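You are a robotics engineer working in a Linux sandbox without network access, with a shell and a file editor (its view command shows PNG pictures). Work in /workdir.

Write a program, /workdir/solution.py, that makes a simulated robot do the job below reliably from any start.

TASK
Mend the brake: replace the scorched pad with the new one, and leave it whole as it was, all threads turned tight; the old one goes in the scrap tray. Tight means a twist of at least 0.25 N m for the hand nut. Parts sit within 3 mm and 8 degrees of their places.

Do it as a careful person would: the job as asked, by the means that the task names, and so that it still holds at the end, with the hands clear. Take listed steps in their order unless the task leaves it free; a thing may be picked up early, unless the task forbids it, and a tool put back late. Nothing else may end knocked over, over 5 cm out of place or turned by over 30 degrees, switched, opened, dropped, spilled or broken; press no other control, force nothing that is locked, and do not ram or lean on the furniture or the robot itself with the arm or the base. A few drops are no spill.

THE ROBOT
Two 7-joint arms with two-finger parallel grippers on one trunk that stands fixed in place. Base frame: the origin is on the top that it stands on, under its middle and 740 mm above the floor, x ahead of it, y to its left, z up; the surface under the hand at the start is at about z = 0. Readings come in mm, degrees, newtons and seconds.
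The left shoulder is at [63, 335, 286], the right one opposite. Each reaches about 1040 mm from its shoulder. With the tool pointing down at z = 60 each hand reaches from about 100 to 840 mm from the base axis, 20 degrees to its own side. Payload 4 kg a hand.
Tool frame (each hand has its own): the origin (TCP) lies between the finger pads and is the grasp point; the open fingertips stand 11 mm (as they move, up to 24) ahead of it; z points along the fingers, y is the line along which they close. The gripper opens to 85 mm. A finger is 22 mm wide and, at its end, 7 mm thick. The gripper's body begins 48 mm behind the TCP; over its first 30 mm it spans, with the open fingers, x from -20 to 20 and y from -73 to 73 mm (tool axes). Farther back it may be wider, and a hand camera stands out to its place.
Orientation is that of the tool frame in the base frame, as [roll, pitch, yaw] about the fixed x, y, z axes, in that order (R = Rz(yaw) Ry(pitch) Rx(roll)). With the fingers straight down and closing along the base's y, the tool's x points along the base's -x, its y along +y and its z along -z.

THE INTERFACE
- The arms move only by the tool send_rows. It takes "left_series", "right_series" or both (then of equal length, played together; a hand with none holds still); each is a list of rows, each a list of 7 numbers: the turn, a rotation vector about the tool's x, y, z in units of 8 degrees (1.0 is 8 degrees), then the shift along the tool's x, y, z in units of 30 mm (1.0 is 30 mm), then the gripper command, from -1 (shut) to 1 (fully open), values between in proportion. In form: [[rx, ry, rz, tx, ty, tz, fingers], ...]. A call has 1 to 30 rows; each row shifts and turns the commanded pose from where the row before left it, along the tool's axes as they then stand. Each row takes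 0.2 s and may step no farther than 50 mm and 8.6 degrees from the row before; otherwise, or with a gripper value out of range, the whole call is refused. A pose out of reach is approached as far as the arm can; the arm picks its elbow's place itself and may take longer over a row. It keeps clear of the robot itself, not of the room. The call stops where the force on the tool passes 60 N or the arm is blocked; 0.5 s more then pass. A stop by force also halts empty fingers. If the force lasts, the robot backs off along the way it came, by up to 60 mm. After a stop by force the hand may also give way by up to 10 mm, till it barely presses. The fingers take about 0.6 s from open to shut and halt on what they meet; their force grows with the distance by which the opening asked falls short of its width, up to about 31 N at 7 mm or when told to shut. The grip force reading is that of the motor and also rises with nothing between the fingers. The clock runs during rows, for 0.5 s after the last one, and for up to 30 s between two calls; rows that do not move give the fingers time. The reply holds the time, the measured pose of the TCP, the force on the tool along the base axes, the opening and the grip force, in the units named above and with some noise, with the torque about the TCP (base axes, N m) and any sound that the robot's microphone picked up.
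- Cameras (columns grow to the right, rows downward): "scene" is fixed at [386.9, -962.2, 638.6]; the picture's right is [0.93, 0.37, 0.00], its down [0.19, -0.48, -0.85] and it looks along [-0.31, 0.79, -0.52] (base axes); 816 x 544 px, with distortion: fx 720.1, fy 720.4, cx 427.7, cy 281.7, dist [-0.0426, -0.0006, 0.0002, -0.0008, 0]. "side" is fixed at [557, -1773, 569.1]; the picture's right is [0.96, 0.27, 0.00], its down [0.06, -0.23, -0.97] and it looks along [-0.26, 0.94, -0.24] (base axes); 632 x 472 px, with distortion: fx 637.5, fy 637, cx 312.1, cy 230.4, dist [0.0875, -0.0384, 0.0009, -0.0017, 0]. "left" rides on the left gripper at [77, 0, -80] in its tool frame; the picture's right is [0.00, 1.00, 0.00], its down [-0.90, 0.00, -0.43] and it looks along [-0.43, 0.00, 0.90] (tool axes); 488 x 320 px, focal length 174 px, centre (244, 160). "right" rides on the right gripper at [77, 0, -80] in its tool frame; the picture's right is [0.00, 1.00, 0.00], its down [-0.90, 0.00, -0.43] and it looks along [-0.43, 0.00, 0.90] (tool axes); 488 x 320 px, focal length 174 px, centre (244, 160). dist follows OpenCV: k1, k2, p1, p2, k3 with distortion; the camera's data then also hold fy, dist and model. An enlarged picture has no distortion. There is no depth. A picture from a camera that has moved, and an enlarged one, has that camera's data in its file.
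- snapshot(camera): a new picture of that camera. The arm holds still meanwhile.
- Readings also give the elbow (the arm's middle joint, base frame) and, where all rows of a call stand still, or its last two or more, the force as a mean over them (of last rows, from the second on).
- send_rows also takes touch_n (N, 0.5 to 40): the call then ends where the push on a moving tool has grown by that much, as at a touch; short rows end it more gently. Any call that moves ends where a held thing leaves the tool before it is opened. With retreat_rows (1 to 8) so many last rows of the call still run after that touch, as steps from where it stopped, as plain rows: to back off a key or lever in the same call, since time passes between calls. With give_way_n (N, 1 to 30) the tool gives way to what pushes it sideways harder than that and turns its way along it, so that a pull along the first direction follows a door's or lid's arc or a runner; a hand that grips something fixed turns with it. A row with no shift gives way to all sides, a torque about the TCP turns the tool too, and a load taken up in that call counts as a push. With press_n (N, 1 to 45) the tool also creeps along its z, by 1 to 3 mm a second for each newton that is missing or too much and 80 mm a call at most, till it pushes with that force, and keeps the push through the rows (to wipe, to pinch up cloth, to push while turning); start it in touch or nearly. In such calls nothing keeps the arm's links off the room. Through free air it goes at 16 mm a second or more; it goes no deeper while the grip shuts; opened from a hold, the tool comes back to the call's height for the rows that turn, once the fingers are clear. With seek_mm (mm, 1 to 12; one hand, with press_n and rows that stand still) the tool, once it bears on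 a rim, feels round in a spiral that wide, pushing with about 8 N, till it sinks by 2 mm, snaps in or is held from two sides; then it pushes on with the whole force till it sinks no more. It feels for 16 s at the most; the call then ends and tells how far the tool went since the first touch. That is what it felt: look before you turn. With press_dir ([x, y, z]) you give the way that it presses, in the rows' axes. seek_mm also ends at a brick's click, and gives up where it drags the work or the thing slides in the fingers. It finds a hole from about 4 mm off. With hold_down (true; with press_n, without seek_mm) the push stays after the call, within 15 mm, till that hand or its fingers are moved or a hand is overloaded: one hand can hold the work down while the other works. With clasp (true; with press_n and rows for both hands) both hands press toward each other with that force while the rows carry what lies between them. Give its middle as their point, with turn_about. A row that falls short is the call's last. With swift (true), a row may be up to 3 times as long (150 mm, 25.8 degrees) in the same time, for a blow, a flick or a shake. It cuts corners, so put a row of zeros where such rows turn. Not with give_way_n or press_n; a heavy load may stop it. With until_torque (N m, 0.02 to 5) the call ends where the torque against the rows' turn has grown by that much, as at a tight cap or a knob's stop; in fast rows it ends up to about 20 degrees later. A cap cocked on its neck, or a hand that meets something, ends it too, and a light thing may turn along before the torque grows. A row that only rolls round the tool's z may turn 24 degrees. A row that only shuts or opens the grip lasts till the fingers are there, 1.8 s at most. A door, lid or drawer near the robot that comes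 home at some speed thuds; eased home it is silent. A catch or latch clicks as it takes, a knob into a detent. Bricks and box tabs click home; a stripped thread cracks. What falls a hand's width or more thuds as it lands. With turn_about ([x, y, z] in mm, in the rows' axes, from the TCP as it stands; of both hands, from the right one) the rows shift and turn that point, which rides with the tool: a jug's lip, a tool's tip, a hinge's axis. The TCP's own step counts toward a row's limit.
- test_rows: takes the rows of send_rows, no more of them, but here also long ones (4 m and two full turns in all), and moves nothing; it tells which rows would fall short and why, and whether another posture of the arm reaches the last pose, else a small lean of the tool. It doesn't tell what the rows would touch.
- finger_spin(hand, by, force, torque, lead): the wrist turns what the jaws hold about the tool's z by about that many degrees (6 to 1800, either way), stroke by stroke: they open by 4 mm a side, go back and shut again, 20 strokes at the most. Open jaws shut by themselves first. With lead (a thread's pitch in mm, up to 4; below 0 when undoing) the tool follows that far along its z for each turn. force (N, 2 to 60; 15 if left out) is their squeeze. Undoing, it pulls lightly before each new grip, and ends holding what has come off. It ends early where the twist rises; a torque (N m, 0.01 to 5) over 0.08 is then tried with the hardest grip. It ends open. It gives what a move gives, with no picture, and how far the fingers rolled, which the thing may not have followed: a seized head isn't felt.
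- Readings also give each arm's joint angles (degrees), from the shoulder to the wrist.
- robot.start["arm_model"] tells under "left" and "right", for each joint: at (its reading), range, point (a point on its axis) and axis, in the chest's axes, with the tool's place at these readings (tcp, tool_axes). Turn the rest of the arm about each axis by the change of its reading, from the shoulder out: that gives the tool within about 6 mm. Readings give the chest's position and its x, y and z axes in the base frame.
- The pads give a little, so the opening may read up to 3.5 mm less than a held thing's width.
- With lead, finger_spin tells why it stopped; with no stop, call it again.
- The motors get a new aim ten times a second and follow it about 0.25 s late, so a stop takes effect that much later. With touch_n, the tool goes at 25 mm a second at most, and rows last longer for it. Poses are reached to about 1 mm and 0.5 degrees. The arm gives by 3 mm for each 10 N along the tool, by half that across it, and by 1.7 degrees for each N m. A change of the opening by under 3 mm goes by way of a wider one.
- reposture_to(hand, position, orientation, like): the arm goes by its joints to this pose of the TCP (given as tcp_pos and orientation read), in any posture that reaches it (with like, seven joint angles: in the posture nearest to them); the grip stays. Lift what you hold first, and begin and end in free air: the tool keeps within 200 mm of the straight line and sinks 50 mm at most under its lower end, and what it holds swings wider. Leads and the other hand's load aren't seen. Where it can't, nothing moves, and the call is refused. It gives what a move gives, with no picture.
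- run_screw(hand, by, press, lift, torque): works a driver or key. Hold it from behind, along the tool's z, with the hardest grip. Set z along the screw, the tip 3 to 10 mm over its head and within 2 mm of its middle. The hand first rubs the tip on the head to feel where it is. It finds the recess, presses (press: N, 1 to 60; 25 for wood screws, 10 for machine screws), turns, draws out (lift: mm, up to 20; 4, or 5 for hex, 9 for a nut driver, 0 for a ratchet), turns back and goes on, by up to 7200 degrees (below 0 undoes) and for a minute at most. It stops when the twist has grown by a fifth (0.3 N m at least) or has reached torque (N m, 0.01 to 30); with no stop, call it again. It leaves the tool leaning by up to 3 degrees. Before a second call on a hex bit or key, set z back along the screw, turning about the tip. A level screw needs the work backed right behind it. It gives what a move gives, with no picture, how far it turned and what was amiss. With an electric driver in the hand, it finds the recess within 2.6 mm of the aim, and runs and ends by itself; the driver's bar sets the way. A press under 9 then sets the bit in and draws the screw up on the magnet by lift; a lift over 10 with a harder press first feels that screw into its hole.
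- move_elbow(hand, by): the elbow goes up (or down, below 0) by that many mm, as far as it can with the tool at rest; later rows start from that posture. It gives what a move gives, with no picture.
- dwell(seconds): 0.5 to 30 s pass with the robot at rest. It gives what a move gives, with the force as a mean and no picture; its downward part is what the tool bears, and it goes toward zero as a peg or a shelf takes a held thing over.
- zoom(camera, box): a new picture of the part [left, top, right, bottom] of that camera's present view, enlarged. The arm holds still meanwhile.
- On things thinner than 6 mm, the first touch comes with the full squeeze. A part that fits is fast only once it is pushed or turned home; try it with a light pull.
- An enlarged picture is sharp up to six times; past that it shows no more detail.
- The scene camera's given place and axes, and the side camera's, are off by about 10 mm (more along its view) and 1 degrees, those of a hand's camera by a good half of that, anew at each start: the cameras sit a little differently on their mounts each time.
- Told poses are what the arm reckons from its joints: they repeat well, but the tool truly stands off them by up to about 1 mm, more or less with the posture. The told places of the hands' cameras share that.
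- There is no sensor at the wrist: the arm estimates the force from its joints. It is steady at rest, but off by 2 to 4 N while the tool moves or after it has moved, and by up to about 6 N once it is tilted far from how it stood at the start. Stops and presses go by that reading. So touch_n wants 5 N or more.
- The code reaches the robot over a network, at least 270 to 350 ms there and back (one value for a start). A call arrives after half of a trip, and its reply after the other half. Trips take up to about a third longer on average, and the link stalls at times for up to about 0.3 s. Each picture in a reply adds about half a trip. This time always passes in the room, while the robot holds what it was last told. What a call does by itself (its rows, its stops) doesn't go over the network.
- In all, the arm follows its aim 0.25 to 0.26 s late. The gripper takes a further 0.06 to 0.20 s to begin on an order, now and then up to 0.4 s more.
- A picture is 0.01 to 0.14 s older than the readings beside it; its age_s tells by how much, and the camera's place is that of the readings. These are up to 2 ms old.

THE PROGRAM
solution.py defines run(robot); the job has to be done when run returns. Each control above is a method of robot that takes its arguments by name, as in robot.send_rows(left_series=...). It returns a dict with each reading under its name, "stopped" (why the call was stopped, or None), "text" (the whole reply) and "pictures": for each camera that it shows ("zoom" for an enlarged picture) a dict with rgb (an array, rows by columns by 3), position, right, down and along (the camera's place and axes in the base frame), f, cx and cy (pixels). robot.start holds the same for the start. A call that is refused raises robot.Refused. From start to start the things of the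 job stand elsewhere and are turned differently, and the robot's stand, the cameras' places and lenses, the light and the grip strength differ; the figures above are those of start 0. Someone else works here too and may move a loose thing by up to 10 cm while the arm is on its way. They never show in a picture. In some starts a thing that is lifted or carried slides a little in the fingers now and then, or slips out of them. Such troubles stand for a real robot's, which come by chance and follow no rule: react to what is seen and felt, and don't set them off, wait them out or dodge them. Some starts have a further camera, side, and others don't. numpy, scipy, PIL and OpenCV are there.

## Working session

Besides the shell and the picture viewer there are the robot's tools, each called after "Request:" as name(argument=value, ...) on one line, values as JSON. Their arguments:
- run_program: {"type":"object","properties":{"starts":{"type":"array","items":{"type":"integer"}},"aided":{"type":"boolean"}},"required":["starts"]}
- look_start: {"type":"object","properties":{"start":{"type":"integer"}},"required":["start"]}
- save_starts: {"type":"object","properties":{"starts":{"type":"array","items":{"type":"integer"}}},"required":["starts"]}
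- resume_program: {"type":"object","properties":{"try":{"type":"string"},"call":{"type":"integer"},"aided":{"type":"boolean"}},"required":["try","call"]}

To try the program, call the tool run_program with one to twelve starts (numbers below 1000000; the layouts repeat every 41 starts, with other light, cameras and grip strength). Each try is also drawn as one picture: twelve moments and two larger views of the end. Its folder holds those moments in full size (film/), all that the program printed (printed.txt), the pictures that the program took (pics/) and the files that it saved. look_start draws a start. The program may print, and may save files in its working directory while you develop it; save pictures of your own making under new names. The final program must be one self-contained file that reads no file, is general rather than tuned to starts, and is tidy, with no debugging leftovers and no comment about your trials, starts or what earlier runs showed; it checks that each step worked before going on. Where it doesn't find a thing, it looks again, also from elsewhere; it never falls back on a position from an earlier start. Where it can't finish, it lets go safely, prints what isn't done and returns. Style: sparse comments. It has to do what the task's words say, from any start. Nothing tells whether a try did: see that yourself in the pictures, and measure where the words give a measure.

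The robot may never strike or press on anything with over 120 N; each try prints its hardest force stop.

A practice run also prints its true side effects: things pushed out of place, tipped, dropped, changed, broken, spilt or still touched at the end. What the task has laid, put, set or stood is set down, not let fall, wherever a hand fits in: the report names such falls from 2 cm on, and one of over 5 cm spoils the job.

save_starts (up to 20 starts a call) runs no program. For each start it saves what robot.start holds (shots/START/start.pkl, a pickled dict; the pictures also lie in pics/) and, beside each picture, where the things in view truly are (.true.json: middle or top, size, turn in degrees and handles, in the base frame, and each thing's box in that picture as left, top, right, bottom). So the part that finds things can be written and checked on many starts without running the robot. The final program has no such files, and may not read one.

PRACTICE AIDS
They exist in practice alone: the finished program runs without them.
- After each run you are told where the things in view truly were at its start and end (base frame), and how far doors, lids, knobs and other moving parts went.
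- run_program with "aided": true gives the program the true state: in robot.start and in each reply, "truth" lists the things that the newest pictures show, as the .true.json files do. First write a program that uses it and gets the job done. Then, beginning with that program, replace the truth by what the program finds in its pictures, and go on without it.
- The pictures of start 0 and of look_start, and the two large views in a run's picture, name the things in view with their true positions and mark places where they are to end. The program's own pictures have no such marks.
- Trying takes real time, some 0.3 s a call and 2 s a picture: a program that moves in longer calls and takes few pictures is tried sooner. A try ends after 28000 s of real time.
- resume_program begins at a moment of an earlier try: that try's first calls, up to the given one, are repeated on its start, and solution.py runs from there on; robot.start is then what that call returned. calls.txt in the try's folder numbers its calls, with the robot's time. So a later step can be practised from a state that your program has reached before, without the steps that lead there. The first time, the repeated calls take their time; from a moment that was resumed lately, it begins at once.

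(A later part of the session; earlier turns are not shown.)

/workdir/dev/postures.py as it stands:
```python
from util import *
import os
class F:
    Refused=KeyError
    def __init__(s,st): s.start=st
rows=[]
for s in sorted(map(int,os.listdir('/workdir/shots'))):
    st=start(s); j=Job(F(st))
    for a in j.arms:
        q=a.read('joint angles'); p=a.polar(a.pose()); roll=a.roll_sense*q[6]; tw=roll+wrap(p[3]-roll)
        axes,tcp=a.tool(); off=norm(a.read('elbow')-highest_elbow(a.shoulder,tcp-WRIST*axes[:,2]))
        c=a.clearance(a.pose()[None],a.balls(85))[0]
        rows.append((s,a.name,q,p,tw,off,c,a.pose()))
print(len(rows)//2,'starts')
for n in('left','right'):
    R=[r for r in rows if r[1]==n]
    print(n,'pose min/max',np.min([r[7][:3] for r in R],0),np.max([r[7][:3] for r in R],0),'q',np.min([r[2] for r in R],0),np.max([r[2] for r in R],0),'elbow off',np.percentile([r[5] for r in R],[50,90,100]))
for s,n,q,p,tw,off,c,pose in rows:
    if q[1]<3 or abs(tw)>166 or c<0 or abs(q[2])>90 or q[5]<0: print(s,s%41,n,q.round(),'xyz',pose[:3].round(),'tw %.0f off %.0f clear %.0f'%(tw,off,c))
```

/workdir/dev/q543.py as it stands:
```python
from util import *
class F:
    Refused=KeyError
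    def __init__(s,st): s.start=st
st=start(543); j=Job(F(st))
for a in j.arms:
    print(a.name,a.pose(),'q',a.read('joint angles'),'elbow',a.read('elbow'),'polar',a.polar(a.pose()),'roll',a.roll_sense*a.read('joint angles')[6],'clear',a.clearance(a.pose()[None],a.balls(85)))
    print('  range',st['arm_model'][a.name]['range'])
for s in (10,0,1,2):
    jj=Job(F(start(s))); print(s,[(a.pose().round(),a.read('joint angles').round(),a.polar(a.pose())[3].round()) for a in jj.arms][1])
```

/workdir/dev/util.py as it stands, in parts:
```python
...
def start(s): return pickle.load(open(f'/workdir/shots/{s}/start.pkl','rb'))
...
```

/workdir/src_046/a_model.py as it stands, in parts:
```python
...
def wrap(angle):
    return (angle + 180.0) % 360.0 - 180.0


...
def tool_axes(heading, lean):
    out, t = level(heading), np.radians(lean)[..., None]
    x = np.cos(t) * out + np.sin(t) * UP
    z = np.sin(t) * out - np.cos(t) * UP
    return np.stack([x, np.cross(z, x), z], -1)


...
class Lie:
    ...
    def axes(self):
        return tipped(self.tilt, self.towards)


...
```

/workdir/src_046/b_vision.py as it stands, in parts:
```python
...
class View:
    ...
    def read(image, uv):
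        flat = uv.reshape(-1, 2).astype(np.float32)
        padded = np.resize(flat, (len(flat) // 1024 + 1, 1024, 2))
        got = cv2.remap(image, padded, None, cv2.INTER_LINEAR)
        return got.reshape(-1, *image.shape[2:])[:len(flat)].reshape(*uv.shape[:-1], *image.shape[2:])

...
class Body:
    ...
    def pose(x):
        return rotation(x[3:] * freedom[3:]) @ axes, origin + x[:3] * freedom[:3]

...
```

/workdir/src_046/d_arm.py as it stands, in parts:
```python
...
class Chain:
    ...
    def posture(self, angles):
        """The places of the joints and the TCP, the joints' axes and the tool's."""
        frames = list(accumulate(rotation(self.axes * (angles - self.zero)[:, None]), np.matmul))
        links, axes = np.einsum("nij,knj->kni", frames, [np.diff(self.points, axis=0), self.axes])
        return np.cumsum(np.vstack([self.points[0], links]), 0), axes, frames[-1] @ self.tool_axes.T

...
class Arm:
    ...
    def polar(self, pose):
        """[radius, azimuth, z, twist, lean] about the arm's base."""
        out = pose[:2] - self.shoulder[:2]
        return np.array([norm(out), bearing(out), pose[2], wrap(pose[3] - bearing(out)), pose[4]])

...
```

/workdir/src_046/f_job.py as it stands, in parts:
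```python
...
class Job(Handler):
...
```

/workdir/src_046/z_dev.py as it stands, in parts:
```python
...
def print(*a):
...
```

```bash
cd /workdir/dev && python postures.py; python q543.py; cat kin.py; cat ../build.sh
```

```text
144 starts
left pose min/max [341.2 -88.2 265.3] [544.3 631.6 396.7] q [-130.   -38.9  -68.3   30.   -36.2   72.4 -160.5] [ 53.2  50.8  53.3 100.4  25.4 106.6 156. ] elbow off [  9.2  42.  280.3]
right pose min/max [ 325.3 -652.4  266.1] [495.8  74.4 394.9] q [ -36.2  -44.3  -76.1   53.7  -23.    71.7 -156.4] [106.2  34.4  92.9 104.4  40.4  98.4 148.4] elbow off [ 35.9  85.  304. ]
2 2 right [-25.  34. -66.  83.  30.  83. 139.] xyz [ 496. -224.  297.] tw 166 off 156 clear 2
3 3 left [ 40.  49.  -3.  38.   2.  93. 138.] xyz [537. -86. 266.] tw -139 off 11 clear -20
7 7 left [-130.  -39.  -68.   98.  -36.   97. -118.] xyz [378. 391. 334.] tw 169 off 280 clear -1
8 8 left [ 15.   3. -17.  90.   1.  87. 148.] xyz [341. 158. 383.] tw -149 off 10 clear 19
8 8 right [ 16.   2. -16.  88.   1.  90. 148.] xyz [ 340. -162.  395.] tw 149 off 9 clear 19
25 25 left [ 35.  51. -20.  37.  15.  94. 133.] xyz [536. -87. 265.] tw -139 off 40 clear -21
36 36 right [  -5.    3.   23.   90.   -1.   87. -152.] xyz [ 362. -482.  381.] tw -153 off 3 clear 15
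43 2 right [-33.  34. -76.  83.  33.  88. 138.] xyz [ 481. -254.  320.] tw 170 off 181 clear -2
51 10 right [ -26.    0.    3.   93.    0.   87. -151.] xyz [ 338. -483.  378.] tw -151 off 5 clear 17
53 12 right [ 46.  23.  -1.  85.   0.  72. 133.] xyz [376.   9. 266.] tw 133 off 8 clear -20
158 35 right [ 51.  27.   0.  78.  -0.  74. 129.] xyz [371.  57. 266.] tw 129 off 5 clear -20
543 10 right [106. -44.  67. 104.  40.  95. 138.] xyz [ 377. -391.  312.] tw 191 off 304 clear -1
606 32 right [  56.   14.   93.  102.  -14.   79. -140.] xyz [ 372. -441.  322.] tw -160 off 105 clear 8
607 33 right [ -14.    0.   13.   94.   -0.   86. -153.] xyz [ 345. -472.  375.] tw -154 off 4 clear 14
617 2 right [-36.  30. -75.  81.  29.  90. 144.] xyz [ 472. -270.  346.] tw 172 off 164 clear -4
623 8 left [-17.  28. -48.  84.  21.  78. 148.] xyz [496. 223. 287.] tw -166 off 107 clear 1
626 11 right [  12.   13.   43.   99.   -9.   72. -147.] xyz [ 408. -476.  286.] tw -157 off 50 clear -0
642 27 left [ 40.  49.  -2.  38.   2.  93. 138.] xyz [536. -88. 267.] tw -139 off 10 clear -19
643 28 right [ 52.  26.   2.  80.  -1.  74. 131.] xyz [373.  48. 266.] tw 130 off 1 clear -20
645 30 right [ -28.   -1.    1.   95.    0.   86. -150.] xyz [ 325. -479.  375.] tw -151 off 5 clear 17
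668 12 right [ 50.  27.   0.  79.  -0.  74. 130.] xyz [373.  48. 266.] tw 130 off 6 clear -20
left [456.3 -56.2 395.6 180.    0. ] q [ 45.4  36.3   3.7  38.8  -2.3 104.9 137. ] elbow [239.1 156.  625. ] polar [ 553.3  -44.3  395.6 -135.7    0. ] roll -137.0 clear [18.6]
  range [[-175.0, 175.0], [-126.0, 126.0], [-175.0, 175.0], [2.0, 145.0], [-175.0, 175.0], [-117.0, 117.0], [-175.0, 175.0]]
right [ 377.  -390.8  311.8  180.     0. ] q [106.2 -44.3  67.3 104.4  40.4  94.9 137.6] elbow [ 150.  -605.9  591.2] polar [ 322.6  -10.9  311.8 -169.1    0. ] roll 137.6 clear [-1.1]
  range [[-175.0, 175.0], [-126.0, 126.0], [-175.0, 175.0], [2.0, 145.0], [-175.0, 175.0], [-117.0, 117.0], [-175.0, 175.0]]
10 (array([ 426., -440.,  360.,  180.,   -0.]), array([  38.,   18.,   75.,   88.,  -17.,   87., -143.]), np.float64(-163.0))
0 (array([ 395., -486.,  395.,  180.,   -0.]), array([   5.,    8.,   36.,   83.,   -5.,   90., -149.]), np.float64(-155.0))
1 (array([ 383., -500.,  331.,  180.,    0.]), array([  -5.,    8.,   27.,   94.,   -4.,   79., -148.]), np.float64(-152.0))
2 (array([ 496., -224.,  297.,  180.,   -0.]), array([-25.,  34., -66.,  83.,  30.,  83., 139.]), np.float64(166.0))
"""Planner feasibility on made-up layouts, with a kinematic stand-in for the robot and no vision."""
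import sys; sys.path.insert(0,'/workdir/dev')
from util import *
import sol, io, contextlib, traceback
from multiprocessing import Pool
S0=start(0)
class Fake:
    class Refused(Exception): pass
    def __init__(s):
        s.start=S0; s.r={k:v for k,v in S0.items() if k!='pictures'}; s.r['stopped']=None; s.r['text']=''
        s.ch={n:Chain(S0['arm_model'][n],S0['chest position']) for n in('left','right')}
        s.q={n:np.array(S0[n+'_joint angles'],float) for n in s.ch}; s.width=None; s.rows=0
    def ik(s,n,axes,tcp,up=False):
        ch,q=s.ch[n],s.q[n]
        for i in range(40 if up else 3):
            p,a,t=ch.posture(q)
            J=np.c_[np.cross(a,p[-1]-p[:-1])/1000,a]
            e=np.r_[(tcp-p[-1])/1000,Rotation.from_matrix(axes@t.T).as_rotvec()]
            d=J@np.linalg.solve(J.T@J+1e-4*np.eye(6),e)
            if up and i<37:
                N=np.linalg.svd(J.T)[2][-1]; g=np.r_[np.cross(a[:3],p[3]-p[:3])[:,2],0,0,0,0]@N
                d+=N*np.clip(g/600,-.12,.12)
            q=q+np.degrees(d)
        s.q[n]=q; s.r[n+'_joint angles']=q; s.r[n+'_elbow']=ch.posture(q)[0][3]
    def tool(s,n): return Rotation.from_euler('xyz',s.r[n+'_orientation'],degrees=True).as_matrix(),np.array(s.r[n+'_tcp_pos'],float)
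    def send_rows(s,**k):
        n='left' if 'left_series' in k else 'right'; axes,tcp=s.job.arms[n=='right'].aim
        for row in np.array(k[n+'_series']):
            assert norm(row[:3]*8)<=(24 if abs(row[:2]).max()<1e-6 else 8.6) and norm(row[3:6]*30)<=50
            axes,tcp=axes@rotation(8*row[:3]),tcp+axes@(30*row[3:6]); s.ik(n,axes,tcp); s.rows+=1
        w=(row[6]+1)*42.5
        s.r[n+'_gripper_width']=w if w>1 else s.width
        s.r[n+'_tcp_pos']=tcp; s.r[n+'_orientation']=Rotation.from_matrix(axes).as_euler('xyz',degrees=True)
        return dict(s.r)
    def move_elbow(s,hand,by): s.ik(hand,*s.tool(hand),True); return dict(s.r)
    def test_rows(s,**k): return dict(text='')
Arm.look=lambda s,*a:None
def feel_down(s,height,force=8,way=UP):
    extra={7:14.0,9:6.0}.get(force,0.0); pose=s.pose(s.aim)
    s.send(s.rows_to(raised(pose,(height+extra-pose[2])*way/way[2]),30)); return extra
Arm.feel_down=feel_down
class Sim(Job):
    def __init__(s,robot,L):
        super().__init__(robot); s.L=L; robot.job=s; s.true={NEW_PAD:Lie(at(L['pad'],10))}
    def survey(s):
        L,room=s.L,s.room; near=at(L['brake'])
        for arm in s.arms:
            _,y,_,h,_=arm.pose(); goals=grid(span(40,40),span(40,40),[0],span(20,20),[0])+[250,np.clip(y,-500,500),380,h,0]
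            arm.approach(goals,norm(goals-goals.mean(0)))
        s.main=s.arm=max(s.arms,key=lambda a:norm(at(a.shoulder)-near)); s.main.other.stand_aside([near])
        if not s.look_round(near): raise Trouble('no look round')
        room.brake,room.leaflet,room.reach=L['brake'].copy(),L['leaflet'],L['reach']; room.parts={p:Lie(room.seat(p)) for p in STACK}
    def find_tray(s): s.room.tray=s.L['tray']
    def tray_in(s,v): return True
    def of_bench(s,v): return v
    def find(s,part):
        lie=s.true.get(part) or Lie(s.room.lost[part])
        for _ in range(2):
            if not s.overlook(at(lie.middle,30),LOW): raise Trouble('cannot overlook '+part.name)
        s.room.put(part,lie); s.viewpoints=[]
    def sight(s,part,lie,half=12): s.room.put(part,lie); s.true[part]=s.room.parts[part]
    def centre_on_nut(s):
        goals=raised(grasps(NUT,[s.room.seat(NUT)],HEADINGS,[0.0]),45)
        for side in(90,-90): s.main.go(goals,abs(wrap(HEADINGS-bearing(s.room.stud-s.main.shoulder)-side)),opening=NUT.opening)
    def find_scorched_pad(s):
        room=s.room; s.use(s.main); s.overlook(at(room.brake,PAD_TOP),NEAR)
        pads=in_base(POCKETS,room.brake); k=s.L['k']
        room.pocket,room.sound_pads=pads[k],np.delete(pads,k,0); room.parts[OLD_PAD]=Lie(room.pocket)
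    def grip(s,part,*a): s.robot.width=part.width; s.true.pop(part,None); super().grip(part,*a)
    def unscrew(s):
        lo,hi=s.swing(); s.L['swing']=hi-lo; s.reach_nut(lo,hi); s.robot.width=NUT.width; s.main.set_fingers(SHUT)
        s.main.take_hold(NUT,Lie(s.room.seat(NUT))); s.main.rise(OVER_SHAFT+9-102)
    def tighten(s):
        lo,hi=s.swing(); s.fetch(s.main,NUT,[0.0]); h=np.linspace(lo+30,hi,8)
        s.lower_onto(NUT,at(s.room.brake,THREAD_START),h,hi-h,5); s.main.release(NUT.opening); s.room.put(NUT,Lie(s.room.seat(NUT))); s.main.rise(45)
def R(a): return turned(float(a))[:2,:2]
def layout(stand,seed):
    rng=np.random.default_rng(seed); yaw,x,y=stand
    brake=np.r_[-R(yaw)@[x,y],yaw]; B=lambda p,a=0:np.r_[brake[:2]+R(yaw)@p,yaw+a]
    room=Room(); room.shoulders=[np.array([60.,s*330,286]) for s in(1,-1)]; room.brake=brake
    for _ in range(3000):
        leaf=B([rng.uniform(-140,140),rng.uniform(210,350)],rng.uniform(-20,20)); room.leaflet=leaf; room.tray=None
        if room.to_robot(in_base(LEAFLET_SOLID,leaf)).min()<0: continue
        if rng.random()<.35: tray=B([300,60])
        else:
            a=rng.uniform(0,6.283); tray=B(rng.uniform(150,300)*np.array([np.cos(a),np.sin(a)]),rng.uniform(-180,180))
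        pts=in_base(outline(rectangle(TRAY_HALF,15),9)[0],tray); own=in_thing(pts,brake)
        if room.gap(pts).min()<8 or room.to_robot(pts).min()<15 or own[:,1].min()<-200 or room.to_robot(at(tray,15))<40: continue
        room.tray=tray
        a=rng.uniform(0,6.283); pad=at(B(rng.uniform(120,340)*np.array([np.cos(a),np.sin(a)])),10); own=in_thing(pad,brake)
        if room.gap(pad)<22 or room.to_robot(pad)<45 or not -190<own[1]<200 or to_rectangle(pad,tray,TRAY_HALF)<25 or norm(pad)>700: continue
        return dict(brake=brake,leaflet=leaf,tray=tray,pad=pad,k=5,reach=np.array([585,rng.uniform(360,480),585,230.]))
def one(a):
    L=layout(*a)
    if L is None: return a,None,[],0,None
    out=io.StringIO()
    with contextlib.redirect_stdout(out):
        f=Fake(); job=Sim(f,L); steps=job.steps()
        while steps and job.achieve(*steps[0][1:]): del steps[0]
    return a,steps[0][0] if steps else 'ok',list(dict.fromkeys(out.getvalue().replace('Setback: ','').split('\n')[:-1])),f.rows,L
sol.TRIES=4
if __name__=='__main__':
    stands=eval(sys.argv[1]); n=int(sys.argv[2]); off=int(sys.argv[3]) if len(sys.argv)>3 else 0
    res=[]
    with Pool(int(__import__('os').cpu_count())) as p:
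        for a,r,msg,rows,L in p.imap(one,[(s,off+i+100*j) for j,s in enumerate(stands) for i in range(n)]):
            res.append(r)
            if r!='ok' or msg: print(a,r,msg,L and {k:np.round(L[k]) for k in('brake','tray','pad','k')},flush=True)
    print(res.count('ok'),'of',len([r for r in res if r]))
#!/bin/bash
# build.sh: with the development tail (faults from dev/faults.py); build.sh final: without
cd /workdir
if [ "$1" = final ]; then cat src/[a-y]_*.py > solution.py
else cat src/[a-z]_*.py > solution.py; python - <<'P'
import pickle,numpy as np
F=eval(open('dev/faults.py').read())
F={tuple(int(round(v)) for v in pickle.load(open(f'shots/{s}/start.pkl','rb'))['right_tcp_pos'][:2]):f for s,f in F.items()}
s=open('solution.py').read().replace('__FAULTS__',repr(F)); open('solution.py','w').write(s)
P
fi
python -m py_compile solution.py && wc -l solution.py
```

```bash
cd /workdir && cat src/f_job.py
```

```text
# ---------------------------------------------------------------- handling

HOVER = 38.0
OVER_SHAFT = 119.0
LEANS = sorted(np.arange(-36.0, 25, 3), key=abs)
TILTS = span(40, 8)


class Handler(Lookout):
    """Picks parts up and sets them down."""

    def __init__(self, robot):
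        super().__init__(robot)
        self.seat_grasps = {part: (0.0, [0.0]) for part in (*STACK, OLD_PAD)}       # heading, leans
        self.snags = {}

    def seat_headings(self, part):
        if part in STACK:
            return HEADINGS
        return (bearing(self.room.pocket - self.room.stud) + grid([0, 180], span(4, 4)).sum(1))

    def way_in(self, part, middle):
        """How far above its place a part has to be brought, and what the fingers rightly come close to."""
        if norm(at(middle) - self.room.stud) < min(part.radius, 20) + 8:
            return max(OVER_SHAFT + part.half - middle[2], 12.0), [part, "shaft"]
        for shoulder in self.room.shoulders:
            if norm(at(middle - shoulder)) < 80:
                return HOVER * (UP + 0.7 * level(bearing(middle - shoulder))), [part]
        in_pocket = self.room.pocket is not None and norm(middle - self.room.pocket) < 3.5
        return HOVER, [part] + ["pads"] * bool(in_pocket)

    def pick(self, arm, part, leans):
        """Takes a part from where it lies; False if this arm cannot get at it."""
        room = self.room
        lie, seated = room.parts[part], room.seated(part)
        headings = self.seat_headings(part) if seated else lie.towards + HEADINGS
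        leans = [lean for lean in leans if not seated or abs(lean) <= (0 if part in STACK else 12)]
        goals = grasps(part, [lie.middle], headings, leans, lie.tilt > 30)
        shallow = np.repeat([0.0, 5.0] if lie.tilt > 30 else [0.0], len(goals))
        goals = np.resize(goals, (len(shallow), 5)) + np.outer(shallow, np.eye(5)[2])
        turn, askew = righting(part, lie, goals[:, 3])
        cost = 3 * abs(goals[:, 4] + turn) + 5 * askew + 20 * shallow
        for heading in self.snags.get(part, ()):
            cost += 80 * (abs(wrap(2 * (goals[:, 3] - heading))) < 50)
        rise, skip = self.way_in(part, lie.middle)
        if not len(goals) or arm.spare(goals, rise, part.opening, [*skip, "arm"]).max() <= 0:
            return False
        self.use(arm, lie.middle)
        goal = arm.approach(goals, cost, rise, part.opening, skip)
        if goal is None:
            arm.other.stand_aside([room.stud, lie.middle])
            goal = arm.approach(goals, cost, rise, part.opening, skip)
        if goal is None:
            return False
        if not seated:
            self.sight(part, lie)
            goal[:3] += room.parts[part].middle - lie.middle
            arm.line(raised(goal, rise))
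        self.grip(part, goal, rise)
        if seated:
            self.seat_grasps[part] = goal[3], sorted(leans, key=lambda lean: abs(lean - goal[4]))
        if arm.send(arm.rows_to(raised(goal, rise), 5.0), touch_n=22):
            arm.release(part.opening)
            arm.line(raised(goal, rise))
            raise Trouble(f"the {part.name} did not come up with the hand")
        return True

    def grip(self, part, goal, rise):
        arm, lie = self.arm, self.room.parts[part]
        if arm.feel_down(goal[2], way=rise if np.ndim(rise) else UP) < 4:
            arm.set_fingers(SHUT)
            if arm.width > 8 if lie.tilt else abs(arm.width - part.width) < 4:
                arm.take_hold(part, lie)
                return
            arm.set_fingers(part.opening)
        self.snags.setdefault(part, []).append(goal[3])
        self.room.lose(part, lie.middle)
        arm.line(raised(goal, rise))
        raise Trouble(f"the fingers did not get hold of the {part.name}")

    def take(self, part):
        """Takes a part with whichever hand gets at it."""
        for arm in (self.main, self.main.other):
            if self.pick(arm, part, LEANS):
                return
        self.room.lose(part, self.room.parts[part].middle)
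        raise Trouble(f"the {part.name} is out of reach")

    def fetch(self, arm, part, leans):
        """Gets a part into this hand, by way of a better place if need be."""
        for _ in range(4):
            lie = self.room.parts[part]
            if (part is OLD_PAD or not lie.tilt) and self.pick(arm, part, leans):
                return
            self.room.shunned.append(lie.middle)
            self.take(part)
            self.set_aside(arm, leans[0])
        raise Trouble(f"the {part.name} cannot be brought within reach")

    def parking(self, part, near, taker, lean):
        """Free spots that the arm in use reaches and where the taker can grip the part again, with their costs."""
        spots, cost = self.room.free_spots(part, near)
        cost = cost + taker.detour(spots)
        order, good = np.argsort(cost), []

        def spare(arm, some, leans):
            goals = grasps(part, spots[some], HEADINGS[::2], leans)
            skip = [part] if arm is self.arm else [part, "arm"]
            return arm.spare(goals, HOVER, part.opening, skip).reshape(len(some), -1).max(1)

        for some in np.array_split(order, len(order) // 60 + 1) if len(order) else ():
            least = spare(taker, some, [lean])
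            if self.arm is not taker:
                cost[some] += self.arm.detour(spots[some])
                least = np.minimum(least, spare(self.arm, some, [0.0]))
            good += [(cost[i] + 2 * max(20 - s, 0), i) for i, s in zip(some, least) if s > 5]
            if len(good) > 80:
                break
        if not good:
            raise Trouble(f"there is no room for the {part.name}")
        cost, index = zip(*sorted(good)[:80])
        return spots[list(index)], np.array(cost)

    def carry(self, middles, cost, rise):
        """Brings the held part over the best of these places, as upright as can be; None if there is no way."""
        hold = self.arm.hold
        goals = hold.poses(middles, HEADINGS, np.clip(hold.lean, -36, 60) + TILTS)
        cost = np.repeat(cost, len(goals) // len(middles)) + 0.2 * hold.part.radius * abs(goals[:, 4] - hold.lean)
        return self.arm.approach(goals, cost, rise)

    def lay_down(self, goal, rise, floor=0.0):
        """Lowers the held part till it rests, lets go and looks at it."""
        arm, hold = self.arm, self.arm.hold
        # a leaning part may right itself in the fingers
        beyond = 14 + hold.part.standoff(goal[4] - hold.lean) - hold.part.half
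        early = arm.feel_down(goal[2] - beyond, 7) - beyond
        spot = at(arm.held_middle(), floor + hold.part.half)
        if not 3 - beyond < early < (18 if hold.doubtful else 7):
            hold.doubtful = True
            self.room.shunned.append(spot)
            arm.line(raised(goal, rise))
            raise Trouble(f"the {hold.part.name} does not come to rest there")
        arm.release(hold.part.opening)
        arm.line(raised(goal, rise))
        if hold.part is NUT and hold.doubtful:      # one view does not tell which way up it is
            self.find(NUT)
        else:
            self.sight(hold.part, Lie(spot), 20)

    def set_aside(self, taker, lean=0.0):
        part = self.arm.hold.part
        for near in (self.room.stud, at(self.arm.held_middle())):
            goal = self.carry(*self.parking(part, near, taker, lean), HOVER)
            if goal is not None:
                self.lay_down(goal, HOVER)
                return
        raise Trouble(f"there is no way to set the {part.name} down")

    def start_afresh(self):
        """Empties the hand and finds what is lost."""
        if self.arm.hold:
            self.set_aside(self.arm)
        elif self.arm.opening == SHUT:
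            self.arm.set_fingers(NUT.opening)
        for part in list(self.room.lost):
            self.find(part)

    def let_go(self):
        arm = self.arm
        if arm.hold:
            arm.feel_down(0.0)
            arm.release(arm.hold.part.opening)
        arm.set_fingers(max(arm.opening, NUT.opening))
        arm.rise(max(LOW - arm.pose()[2], 0.0))


# ---------------------------------------------------------------- the job

TIGHT = 0.6
LOOSE = THREAD_START - 1.2      # a nut above this may be off its thread
PULL = 6.0
TRIES = 10


class Job(Handler):
    # ---- the nut

    @property
    def nut_height(self):
        return self.room.parts[NUT].middle[2]

    def nut_on_stud(self):
        lie = self.room.parts[NUT]
        return not lie.tilt and norm(at(lie.middle) - self.room.stud) < 5

    def nut_poses(self, headings):
        return grasps(NUT, [at(self.room.brake, self.nut_height)], headings, [0.0])

    def swing(self):
        """The headings between which the hand can turn the nut."""
        headings = bearing(self.room.stud - self.main.shoulder) + span(150, 5)
        spare = self.main.spare(grasps(NUT, [self.room.seat(NUT)], headings, [0.0]), 45, NUT.opening, [NUT, "shaft"])
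        for count in range(31, 8, -2):
            worst = np.lib.stride_tricks.sliding_window_view(spare, count).min(1)
            merit = np.minimum(worst, 25) - 0.1 * abs(np.arange(len(worst)) - len(worst) / 2)
            if worst.max() > (8 if count > 19 else 2):
                first = np.where(worst > 2, merit, -99).argmax()
                return headings[first], headings[first + count - 1]
        raise Trouble("there is no room to turn the nut")

    def angle_to(self, heading):
        """How far the hand has to turn to get to this heading, the way that its wrist can."""
        out = bearing(self.room.stud - self.main.shoulder)
        return wrap(heading - out) - wrap(self.main.pose(self.main.aim)[3] - out)

    def reach_nut(self, first, last):
        arm = self.main
        self.use(arm)
        goals = self.nut_poses(np.linspace(first, last, 10))
        goal = arm.go(goals, abs(goals[:, 3] - first), 45, NUT.opening, [NUT, "shaft"])
        if arm.feel_down(goal[2]) > 4:
            arm.line(raised(goal, 45))
            self.room.lose(NUT, self.room.parts[NUT].middle)
            raise Trouble("the fingers do not get round the hand nut")

    def return_stroke(self, heading):
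        arm = self.main
        arm.opening = NUT.opening
        rows = [arm.row()] + arm.rows_to(self.nut_poses([arm.pose(arm.aim)[3]])[0])
        arm.send(rows + arm.rows_round(self.angle_to(heading), 0.0))
        arm.mend_drift()

    def stroke(self, heading, push=0.0, **options):
        """Grips the nut and turns it to the heading; gives how far it turned and how the call ended."""
        arm, angle = self.main, self.angle_to(heading)
        arm.opening = SHUT
        rows = [arm.row()] + [arm.row(shift=(0, 0, push))] * bool(push) + arm.rows_round(angle, PITCH * angle / 360)
        ended = arm.send(rows, **options)
        if abs(arm.width - NUT.width) > 4:
            raise Trouble("the fingers are not round the hand nut")
        return angle - self.angle_to(heading), ended

    def nut_turned(self, angle):
        self.room.parts[NUT] = Lie(at(self.room.brake, min(self.nut_height + PITCH * angle / 360, THREAD_START)))

    def nut_lifts_off(self):
        """Pulls lightly. A nut that follows is taken up off the stud."""
        arm, height = self.main, self.main.pose()[2]
        arm.send([arm.row(shift=(0, 0, arm.aim[1][2] - height - PULL))] + [arm.row()] * 3)
        if arm.pose()[2] - height < 0.55 * PULL:
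            return False
        arm.take_hold(NUT, Lie(arm.pose()[:3] + (THREAD_START - height) * UP))
        arm.rise(OVER_SHAFT + NUT.half - THREAD_START - PULL)
        return True

    def unscrew(self):
        low, high = self.swing()
        self.reach_nut(low, high)
        left_to_turn = 360 * (max(THREAD_START - self.nut_height, 0) / PITCH + 3)
        while left_to_turn > 0:
            self.return_stroke(low)
            angle, ended = self.stroke(high)
            if angle < 20:
                raise Trouble("the hand cannot turn the nut")
            left_to_turn -= angle
            self.nut_turned(angle)
            if ended:
                high = low + angle - 8
            if self.nut_height > LOOSE and self.nut_lifts_off():
                return
        raise Trouble("the nut does not come off")

    def start_thread(self, low, high):
        arm = self.main
        if self.nut_on_stud():
            self.reach_nut(high, low + 30)
        else:
            self.fetch(arm, NUT, [0.0])
            headings = np.linspace(low + 30, high, 8)
            self.lower_onto(NUT, at(self.room.brake, THREAD_START), headings, high - headings, 5)
            arm.hold, self.room.parts[NUT] = None, Lie(at(self.room.brake, THREAD_START))
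        angle, _ = self.stroke(low, push=4.0)
        if self.nut_lifts_off():
            arm.hold.doubtful = True
            raise Trouble("the nut has not caught the thread")
        self.nut_turned(angle)

    def screw_down(self, low, high):
        arm = self.main
        if self.nut_on_stud() and self.nut_height < LOOSE:
            self.reach_nut(high, low)
        else:
            self.start_thread(low, high)
        stalls = 0
        while self.nut_height > NUT.seat - 2:
            self.return_stroke(high)
            angle, ended = self.stroke(low, until_torque=0.4)
            self.nut_turned(angle)
            if ended and self.nut_height < NUT.seat + 2.5:
                break
            stalls += bool(ended)
            if ended == "short":
                low = high + min(angle + 8, -30)
            if stalls > 3:
                arm.set_fingers(NUT.opening)
                self.unscrew()
                raise Trouble("the nut binds before it is home")

    def tighten(self):
        arm, (low, high) = self.main, self.swing()
        self.screw_down(low, high)
        for _ in range(16):
            self.return_stroke((low + high) / 2)
            arm.readings.update(self.robot.finger_spin(hand=arm.name, by=60, force=40, torque=TIGHT, lead=PITCH))
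            arm.aim, arm.opening = arm.tool(), max(arm.width, NUT.width + 8)
            if "rose to the torque" in (arm.readings["stopped"] or ""):
                break
        else:
            raise Trouble("the nut does not get tight")
        arm.rise(45)
        self.sight(NUT, Lie(self.room.seat(NUT)))
        if not self.room.seated(NUT):
            raise Trouble("the nut is tight but not home")

    # ---- the other parts

    def make_room(self):
        spots, _ = self.parking(PLATE, self.room.stud, self.main, 0.0)
        self.room.reserved[PLATE] = spots[0]

    def find_new_pad(self):
        if NEW_PAD not in self.room.parts:
            self.room.lose(NEW_PAD, self.room.stud)
            self.find(NEW_PAD)

    def take_off(self, part):
        if not self.room.on_brake(part):
            return
        if part is NUT and self.nut_on_stud():
            self.unscrew()
        else:
            self.take(part)
        self.set_aside(self.main)
        self.room.reserved.pop(part, None)

    def over_tray(self):
        """Brings the held part over the tray, wherever that now stands; None if this arm has no way there."""
        room, rise = self.room, HOVER + TRAY_RIM
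        for _ in range(3):
            tray = room.tray
            spots = in_base(grid(span(24, 12), span(12, 12), [TRAY_FLOOR + OLD_PAD.half]), tray)
            crowded = room.gap(spots, ["tray"]) < OLD_PAD.radius + 2
            goal = self.carry(spots, 0.6 * norm(spots - spots.mean(0)) + 500 * crowded, rise)
            if goal is None:
                return None
            self.views = [self.of_bench(self.arm.look())]
            self.find_tray()
            self.views, self.viewpoints = [], []
            still_over = norm(raised(goal, rise)[:3] - self.arm.pose()[:3]) < 12
            if still_over and norm(at(room.tray - tray)) < 12 and abs(wrap(2 * (room.tray[2] - tray[2]))) < 20:
                return goal
        raise Trouble("the scrap tray does not stay put")

    def scrap(self):
        for arm in (self.main, self.main.other):
            if self.room.in_tray(OLD_PAD):
                return
            self.fetch(arm, OLD_PAD, LEANS)
            goal = self.over_tray()
            if goal is None:
                self.set_aside(arm.other)
            else:
                self.lay_down(goal, HOVER + TRAY_RIM, TRAY_FLOOR)
        if not self.room.in_tray(OLD_PAD):
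            raise Trouble("the scorched pad is not in the tray")

    def lower_onto(self, part, middle, headings, cost, slack):
        """Brings the held part down to its place, feeling for the way in; gives the pose above it."""
        arm = self.main
        rise, skip = self.way_in(part, middle)
        goal = arm.go(arm.hold.poses([middle], headings, [arm.hold.lean]), cost, rise, skip=skip)
        early = arm.feel_down(goal[2] - 6, 9) - 6
        if early > slack / 4:
            arm.seek(5 if part is NEW_PAD else 7)
            early = arm.feel_down(goal[2] - 6, 9) - 6
        if early > slack:
            arm.rise(rise - early)
            raise Trouble(f"the {part.name} does not go into its place")
        return raised(goal, rise)

    def put_in(self, part):
        arm, room = self.main, self.room
        if room.seated(part):
            return
        heading, leans = self.seat_grasps[OLD_PAD if part is NEW_PAD else part]
        self.fetch(arm, part, leans[:1])
        headings = self.seat_headings(part)
        try:
            hover = self.lower_onto(part, room.seat(part), headings, 0.3 * abs(wrap(headings - heading)), 7)
        except NoWay:
            leans.append(leans.pop(0))
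            raise
        home = arm.held_middle()[2] < part.seat + 3
        arm.release(part.opening)
        arm.rise(hover[2] - arm.pose()[2])
        if part is NEW_PAD:
            self.overlook(room.pocket, NEAR)
        if home:
            self.sight(part, Lie(room.seat(part)))
        else:
            self.find(part)
        if not room.seated(part):
            raise Trouble(f"the {part.name} does not sit in its place")

    def check_tray(self):
        lie = self.room.parts[OLD_PAD]
        if self.overlook(lie.middle, LOW):
            self.tray_in([self.of_bench(self.arm.look())])
            self.sight(OLD_PAD, lie)
        self.scrap()

    def steps(self):
        return ([("find the brake", self.survey), ("find the scrap tray", self.find_tray),
                 ("find the new pad", self.find_new_pad), ("find room for the parts", self.make_room),
                 ("centre on the nut", self.centre_on_nut)]
                + [(f"take off the {part.name}", self.take_off, part) for part in STACK[::-1]]
                + [("pick out the scorched pad", self.find_scorched_pad), ("put it in the scrap tray", self.scrap)]
                + [(f"put in the {part.name}", self.put_in, part) for part in (NEW_PAD, *STACK[:-1])]
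                + [("screw the hand nut tight", self.tighten), ("check the scrap tray", self.check_tray),
                   ("move the hand clear", self.let_go)])

    def achieve(self, step, *args):
        """Tries a step till it has worked; tells whether it has."""
        for _ in range(TRIES):
            try:
                self.start_afresh()
                step(*args)
                self.just_found, self.viewpoints = set(), []
                return True
            except Exception as trouble:
                print(f"Setback: {trouble}.")
        return False


def run(robot):
    job = Job(robot)
    steps = job.steps()
    while steps and job.achieve(*steps[0][1:]):
        del steps[0]
    if not steps:
        print("The brake is mended.")
        return
    print("Not done:", "; ".join(name for name, *_ in steps))
    try:
        job.let_go()
    except (Trouble, robot.Refused) as trouble:
        print(f"The hand is not clear: {trouble}.")
```

```bash
cd /workdir/dev && cat util.py | head -30; cat > repo.py <<'E'
from util import *
class F:
    Refused=KeyError
    def __init__(s,st): s.start=st
def ik(ch,q,pose):
    for _ in range(60):
        p,a,t=ch.posture(q)
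        J=np.c_[np.cross(a,p[-1]-p[:-1])/1000,a]
        e=np.r_[(pose[:3]-p[-1])/1000,Rotation.from_matrix(tool_axes(pose[3],pose[4])@t.T).as_rotvec()]
        q=q+np.degrees(J@np.linalg.solve(J.T@J+1e-4*np.eye(6),e))*.5
    return q
for s,n in((543,1),(7,0),(43,1),(617,1),(606,1),(10,1),(2,1),(623,0)):
    j=Job(F(start(s))); a=j.arms[n]; q=a.read('joint angles'); p=a.polar(a.pose()); roll=a.roll_sense*q[6]; tw=roll+wrap(p[3]-roll)
    up=a.pose(); up[2]=380; q0=ik(a.chain,q,up)
    goal=up.copy(); t2=np.clip(tw,-140,140); goal[3]=p[1]+t2
    like=np.array([np.sign(a.chain.axes[0,2])*p[1],10,0,90,0,90,a.roll_sense*t2]); q1=ik(a.chain,like,goal)
    P=np.array([a.chain.posture(q0+(q1-q0)*f)[0] for f in np.linspace(0,1,21)])
    print(s,a.name,q0.round(),q1.round(),'tcp dev min',(P[:,-1]-up[:3]).min(0).round(),'max',(P[:,-1]-up[:3]).max(0).round())
print(a.chain.axes.round(2)); print(j.arms[1].chain.axes.round(2))
E
python repo.py; sed -n 1,182p ../src/c_room.py | grep -n "def \|unknown\|None" | head -60
```

```text
import sys,json,glob,pickle,time,cv2,numpy as np
np.set_printoptions(precision=1,suppress=True,linewidth=200)
src=''.join(open(f).read() for f in sorted(glob.glob('/workdir/src/[a-y]_*.py')))
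if open('/workdir/dev/sol.py').read()!=src: open('/workdir/dev/sol.py','w').write(src)
from sol import *
def truth(s):
    T={}
    for f in sorted(glob.glob(f'/workdir/shots/{s}/pics/*.true.json')):
        for t in json.load(open(f))['things']:
            T[t['name']]=np.array([*t.get('centre',t.get('top'))[:2],t['yaw']])
    return T
def start(s): return pickle.load(open(f'/workdir/shots/{s}/start.pkl','rb'))
def pic(f):
    c=json.load(open(f+'.json')); c['rgb']=cv2.imread(f+'.png')[:,:,::-1]; return c
def tool_of(c):
    C=np.array([c['right'],c['down'],c['along']]).T; N=np.array([[0,1,0],[-.9027,0,-.4304],[-.4304,0,.9027]]).T
    R=C@N.T; return R,np.array(c['position'])-R@[77,0,-80]
def draw(v,body,axes,origin,im=None,col=(0,255,0),k=1):
    if im is None:
        im=(255*v.rgb[:,:,::-1]**.7*(0.6+0.4*v.free[...,None])).astype(np.uint8).copy(); im=cv2.resize(im,None,fx=k,fy=k)
    for u in v.project(body.edges(v,axes,origin)[0]@axes.T+origin): cv2.circle(im,(int((u[0]+.5)*k),int((u[1]+.5)*k)),1 if k>1 else 0,col,-1)
    return im
def tile(ims,cols,out='/workdir/pics/t.png',k=1):
    h=max(i.shape[0] for i in ims); w=max(i.shape[1] for i in ims)
    ims=[np.pad(i,((0,h-i.shape[0]),(0,w-i.shape[1]),(0,0))) for i in ims]
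    while len(ims)%cols: ims.append(ims[0]*0)
    im=np.vstack([np.hstack(ims[i:i+cols]) for i in range(0,len(ims),cols)])
    cv2.imwrite(out,cv2.resize(im,None,fx=k,fy=k,interpolation=cv2.INTER_AREA))
543 right [106. -40.  64.  93.  37. 104. 141.] [-11.   1.  -0.  92.  -0.  87. 140.] tcp dev min [-58. -11.   0.] max [ 0. 19. 77.]
7 left [-130.  -36.  -67.   90.  -34.  103. -120.] [ -11.    1.   -0.   92.   -0.   87. -140.] tcp dev min [-57. -23.  -0.] max [ 0.  7. 75.]
43 right [-31.  32. -77.  73.  32.  97. 141.] [ 10.  16.   0.  75.  -0.  90. 140.] tcp dev min [ -8.  -0. -30.] max [ 0.  9. -0.]
617 right [-35.  29. -75.  75.  29.  96. 145.] [  8.  14.   0.  77.  -0.  89. 140.] tcp dev min [ -6.   0. -28.] max [0. 8. 0.]
606 right [  60.   12.   97.   92.  -12.   89. -142.] [ -20.    2.   -0.   91.   -0.   87. -140.] tcp dev min [  0.  -7. -22.] max [3. 0. 0.]
10 right [  38.   17.   75.   84.  -17.   91. -144.] [ -17.    9.    0.   83.   -0.   88. -140.] tcp dev min [ -1.  -5. -18.] max [0. 0. 0.]
2 right [-22.  31. -67.  69.  28.  97. 142.] [ 14.  19.   1.  71.  -0.  91. 140.] tcp dev min [ -6.   0. -23.] max [0. 6. 0.]
623 left [-15.  25. -49.  69.  19.  93. 150.] [ 14.  19.   1.  70.  -0.  91. 140.] tcp dev min [ -2.  -2. -11.] max [0. 0. 0.]
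[[ 0.   0.  -1. ]
 [-0.3  1.   0. ]
 [ 0.4  0.1  0.9]
 [ 0.4  0.8 -0.3]
 [ 0.8 -0.5 -0.2]
 [ 0.5  0.8  0. ]
 [-0.   0.  -1. ]]
[[ 0.   0.   1. ]
 [-0.3  1.   0. ]
 [-0.2 -0.1 -1. ]
 [-0.7  0.8  0.1]
 [-0.8 -0.7  0.1]
 [-0.7  0.8  0. ]
 [-0.  -0.   1. ]]
5:def joined(a, b):
10:def to_post(points, xy, radius, top):
14:def to_rectangle(points, place, half):
19:def to_block(points, place, half, top):
23:def to_rod(points, a, b, radius):
25:    return norm(points - a - t[..., None] * (b - a)) - radius
28:def to_barrel(points, lie, radius, bottom, top):
33:def to_leaflet(points, place):
40:def to_mast(points):
45:def to_shoulder(points, shoulder):
49:def along_links(shoulder, elbow, wrist):
54:def highest_elbow(shoulder, wrist):
55:    reach = norm(wrist - shoulder)[..., None]
59:    above /= norm(above)[..., None]
69:    def __init__(self):
71:        self.brake = self.leaflet = self.tray = None
72:        self.reach = None       # of the bench from the brake, to its four sides
73:        self.pocket = None      # the middle of the pad that is to be replaced
74:        self.sound_pads = None
81:    def stud(self):
84:    def seat(self, part):
87:    def seated(self, part):
90:        return seat is not None and not lie.tilt and norm((lie.middle - seat) / slack) < 1
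92:    def on_brake(self, part):
95:    def in_tray(self, part):
99:    def lose(self, part, middle):
100:        self.parts.pop(part, None)
103:    def put(self, part, lie):
104:        self.lost.pop(part, None)
115:    def could_rest(self, part, middles):
121:    def admits(self, part, lie):
126:    def to_robot(self, points):
129:    def solids(self, points):
136:        if self.sound_pads is None:
141:        if self.tray is not None:
149:    def gap(self, points, skip=(), floor=0.0):
151:        if self.brake is None:
156:    def before_wall(self, points):
158:        if self.brake is None:
163:    def footprints(self):
169:    def free_spots(self, part, near):
```

```bash
cd /workdir && sed -n 1,110p src/c_room.py; ls; ls runs 2>/dev/null | tail -3; cat dev/L
```

```text
# ---------------------------------------------------------------- the room

def joined(a, b):
    """Distance to what two solids share, from the distances to each."""
    return np.hypot(np.maximum(a, 0), np.maximum(b, 0)) + np.minimum(np.maximum(a, b), 0)


def to_post(points, xy, radius, top):
    return joined(norm(points[..., :2] - xy[:2]) - radius, points[..., 2] - top)


def to_rectangle(points, place, half):
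    beyond = abs(in_thing(points, place)[..., :2]) - half
    return joined(beyond[..., 0], beyond[..., 1])


def to_block(points, place, half, top):
    return joined(to_rectangle(points, place, half), points[..., 2] - top)


def to_rod(points, a, b, radius):
    t = np.clip(((points - a) * (b - a)).sum(-1) / ((b - a) ** 2).sum(-1), 0, 1)
    return norm(points - a - t[..., None] * (b - a)) - radius


def to_barrel(points, lie, radius, bottom, top):
    own = (points - lie.middle) @ lie.axes
    return joined(norm(own[..., :2]) - radius, np.maximum(bottom - own[..., 2], own[..., 2] - top))


def to_leaflet(points, place):
    x, y, z = np.moveaxis(in_thing(points, place), -1, 0)
    slopes = [((s * y - LEAFLET_FOOT) * LEAFLET_TOP + z * run) / np.hypot(LEAFLET_TOP, run)
              for s, run in ((-1, LEAFLET_FOOT + LEAFLET_RIDGE), (1, LEAFLET_FOOT - LEAFLET_RIDGE))]
    return joined(abs(x) - LEAFLET_HALF, np.max(slopes + [z - LEAFLET_TOP], 0))


def to_mast(points):
    return np.min([to_post(points, np.zeros(2), 45, 90), to_block(points, np.array([-22.0, 0, 0]), (93, 28), 110),
                   to_rod(points, *MAST_ROD, 18)], 0)


def to_shoulder(points, shoulder):
    return np.minimum(to_rod(points, at(shoulder, 40), shoulder, 47), norm(points - shoulder) - 60)


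def along_links(shoulder, elbow, wrist):
    return np.stack([shoulder + t * (elbow - shoulder) for t in (0.4, 0.6, 0.8, 1.0)]
                    + [elbow + t * (wrist - elbow) for t in (0.25, 0.5, 0.75)], 1)


def highest_elbow(shoulder, wrist):
    reach = norm(wrist - shoulder)[..., None]
    ahead = (wrist - shoulder) / reach
    along = (UPPER_ARM ** 2 - FOREARM ** 2 + reach ** 2) / (2 * reach)
    above = UP - ahead[..., 2:] * ahead
    above /= norm(above)[..., None]
    return shoulder + along * ahead + np.sqrt(np.maximum(UPPER_ARM ** 2 - along ** 2, 0)) * above


SIDES = np.array([0.0, 90.0, 180.0, 270.0])


class Room:
    """What is known to be on the bench. The brake, the leaflet and the tray stand at [x, y, yaw]."""

    def __init__(self):
        self.shoulders = []
        self.brake = self.leaflet = self.tray = None
        self.reach = None       # of the bench from the brake, to its four sides
        self.pocket = None      # the middle of the pad that is to be replaced
        self.sound_pads = None
        self.parts = {}
        self.lost = {}          # where each missing part was last known to be
        self.reserved = {}      # spots that are kept for a part
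        self.shunned = []       # spots that have given trouble

    @property
    def stud(self):
        return at(self.brake)

    def seat(self, part):
        return at(self.brake, part.seat) if part in STACK else self.pocket

    def seated(self, part):
        lie, seat = self.parts[part], self.seat(part)
        slack = [7, 7, 3.5] if part in STACK else 3.5
        return seat is not None and not lie.tilt and norm((lie.middle - seat) / slack) < 1

    def on_brake(self, part):
        return norm(at(self.parts[part].middle) - self.stud) < DISC[0] + part.radius

    def in_tray(self, part):
        middle = self.parts[part].middle
        return to_rectangle(middle, self.tray, TRAY_HALF) < -8 and middle[2] < TRAY_RIM

    def lose(self, part, middle):
        self.parts.pop(part, None)
        self.lost[part] = middle

    def put(self, part, lie):
        self.lost.pop(part, None)
        alone = min(self.gap(lie.middle, [part]), self.to_robot(lie.middle)) > np.hypot(part.radius, part.half) + 4
        if alone:       # there is nothing for it to lean on
            lie = Lie(lie.middle, 90.0 * round(lie.tilt / 90), lie.towards)
        self.parts[part] = lie
        resting = part.standoff(lie.tilt) + TRAY_FLOOR * self.in_tray(part)
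        if self.seated(part):
__pycache__
build.sh
dev
mont.py
pics
res.sh
runs
shots
solution.py
src
src_019
src_033
src_037
src_043
src_046
start0
tab.py
047_start568
047_start572
047_start573
#!/bin/bash
# L run from to
awk -v a=$2 -v b=$3 '{n=substr($1,2)+0} n>=a && n<=b' /workdir/runs/$1/log.txt | sed -e 's/the commanded pose.*//; s/ q3 [-0-9.]* q6 [-0-9.]*//; s/ q3 [-0-9.]*//; s/the force on the tool changed.*/touch/; s/  */ /g; s/ Tz [-0-9.]*//' | cut -c1-${4:-170}
```

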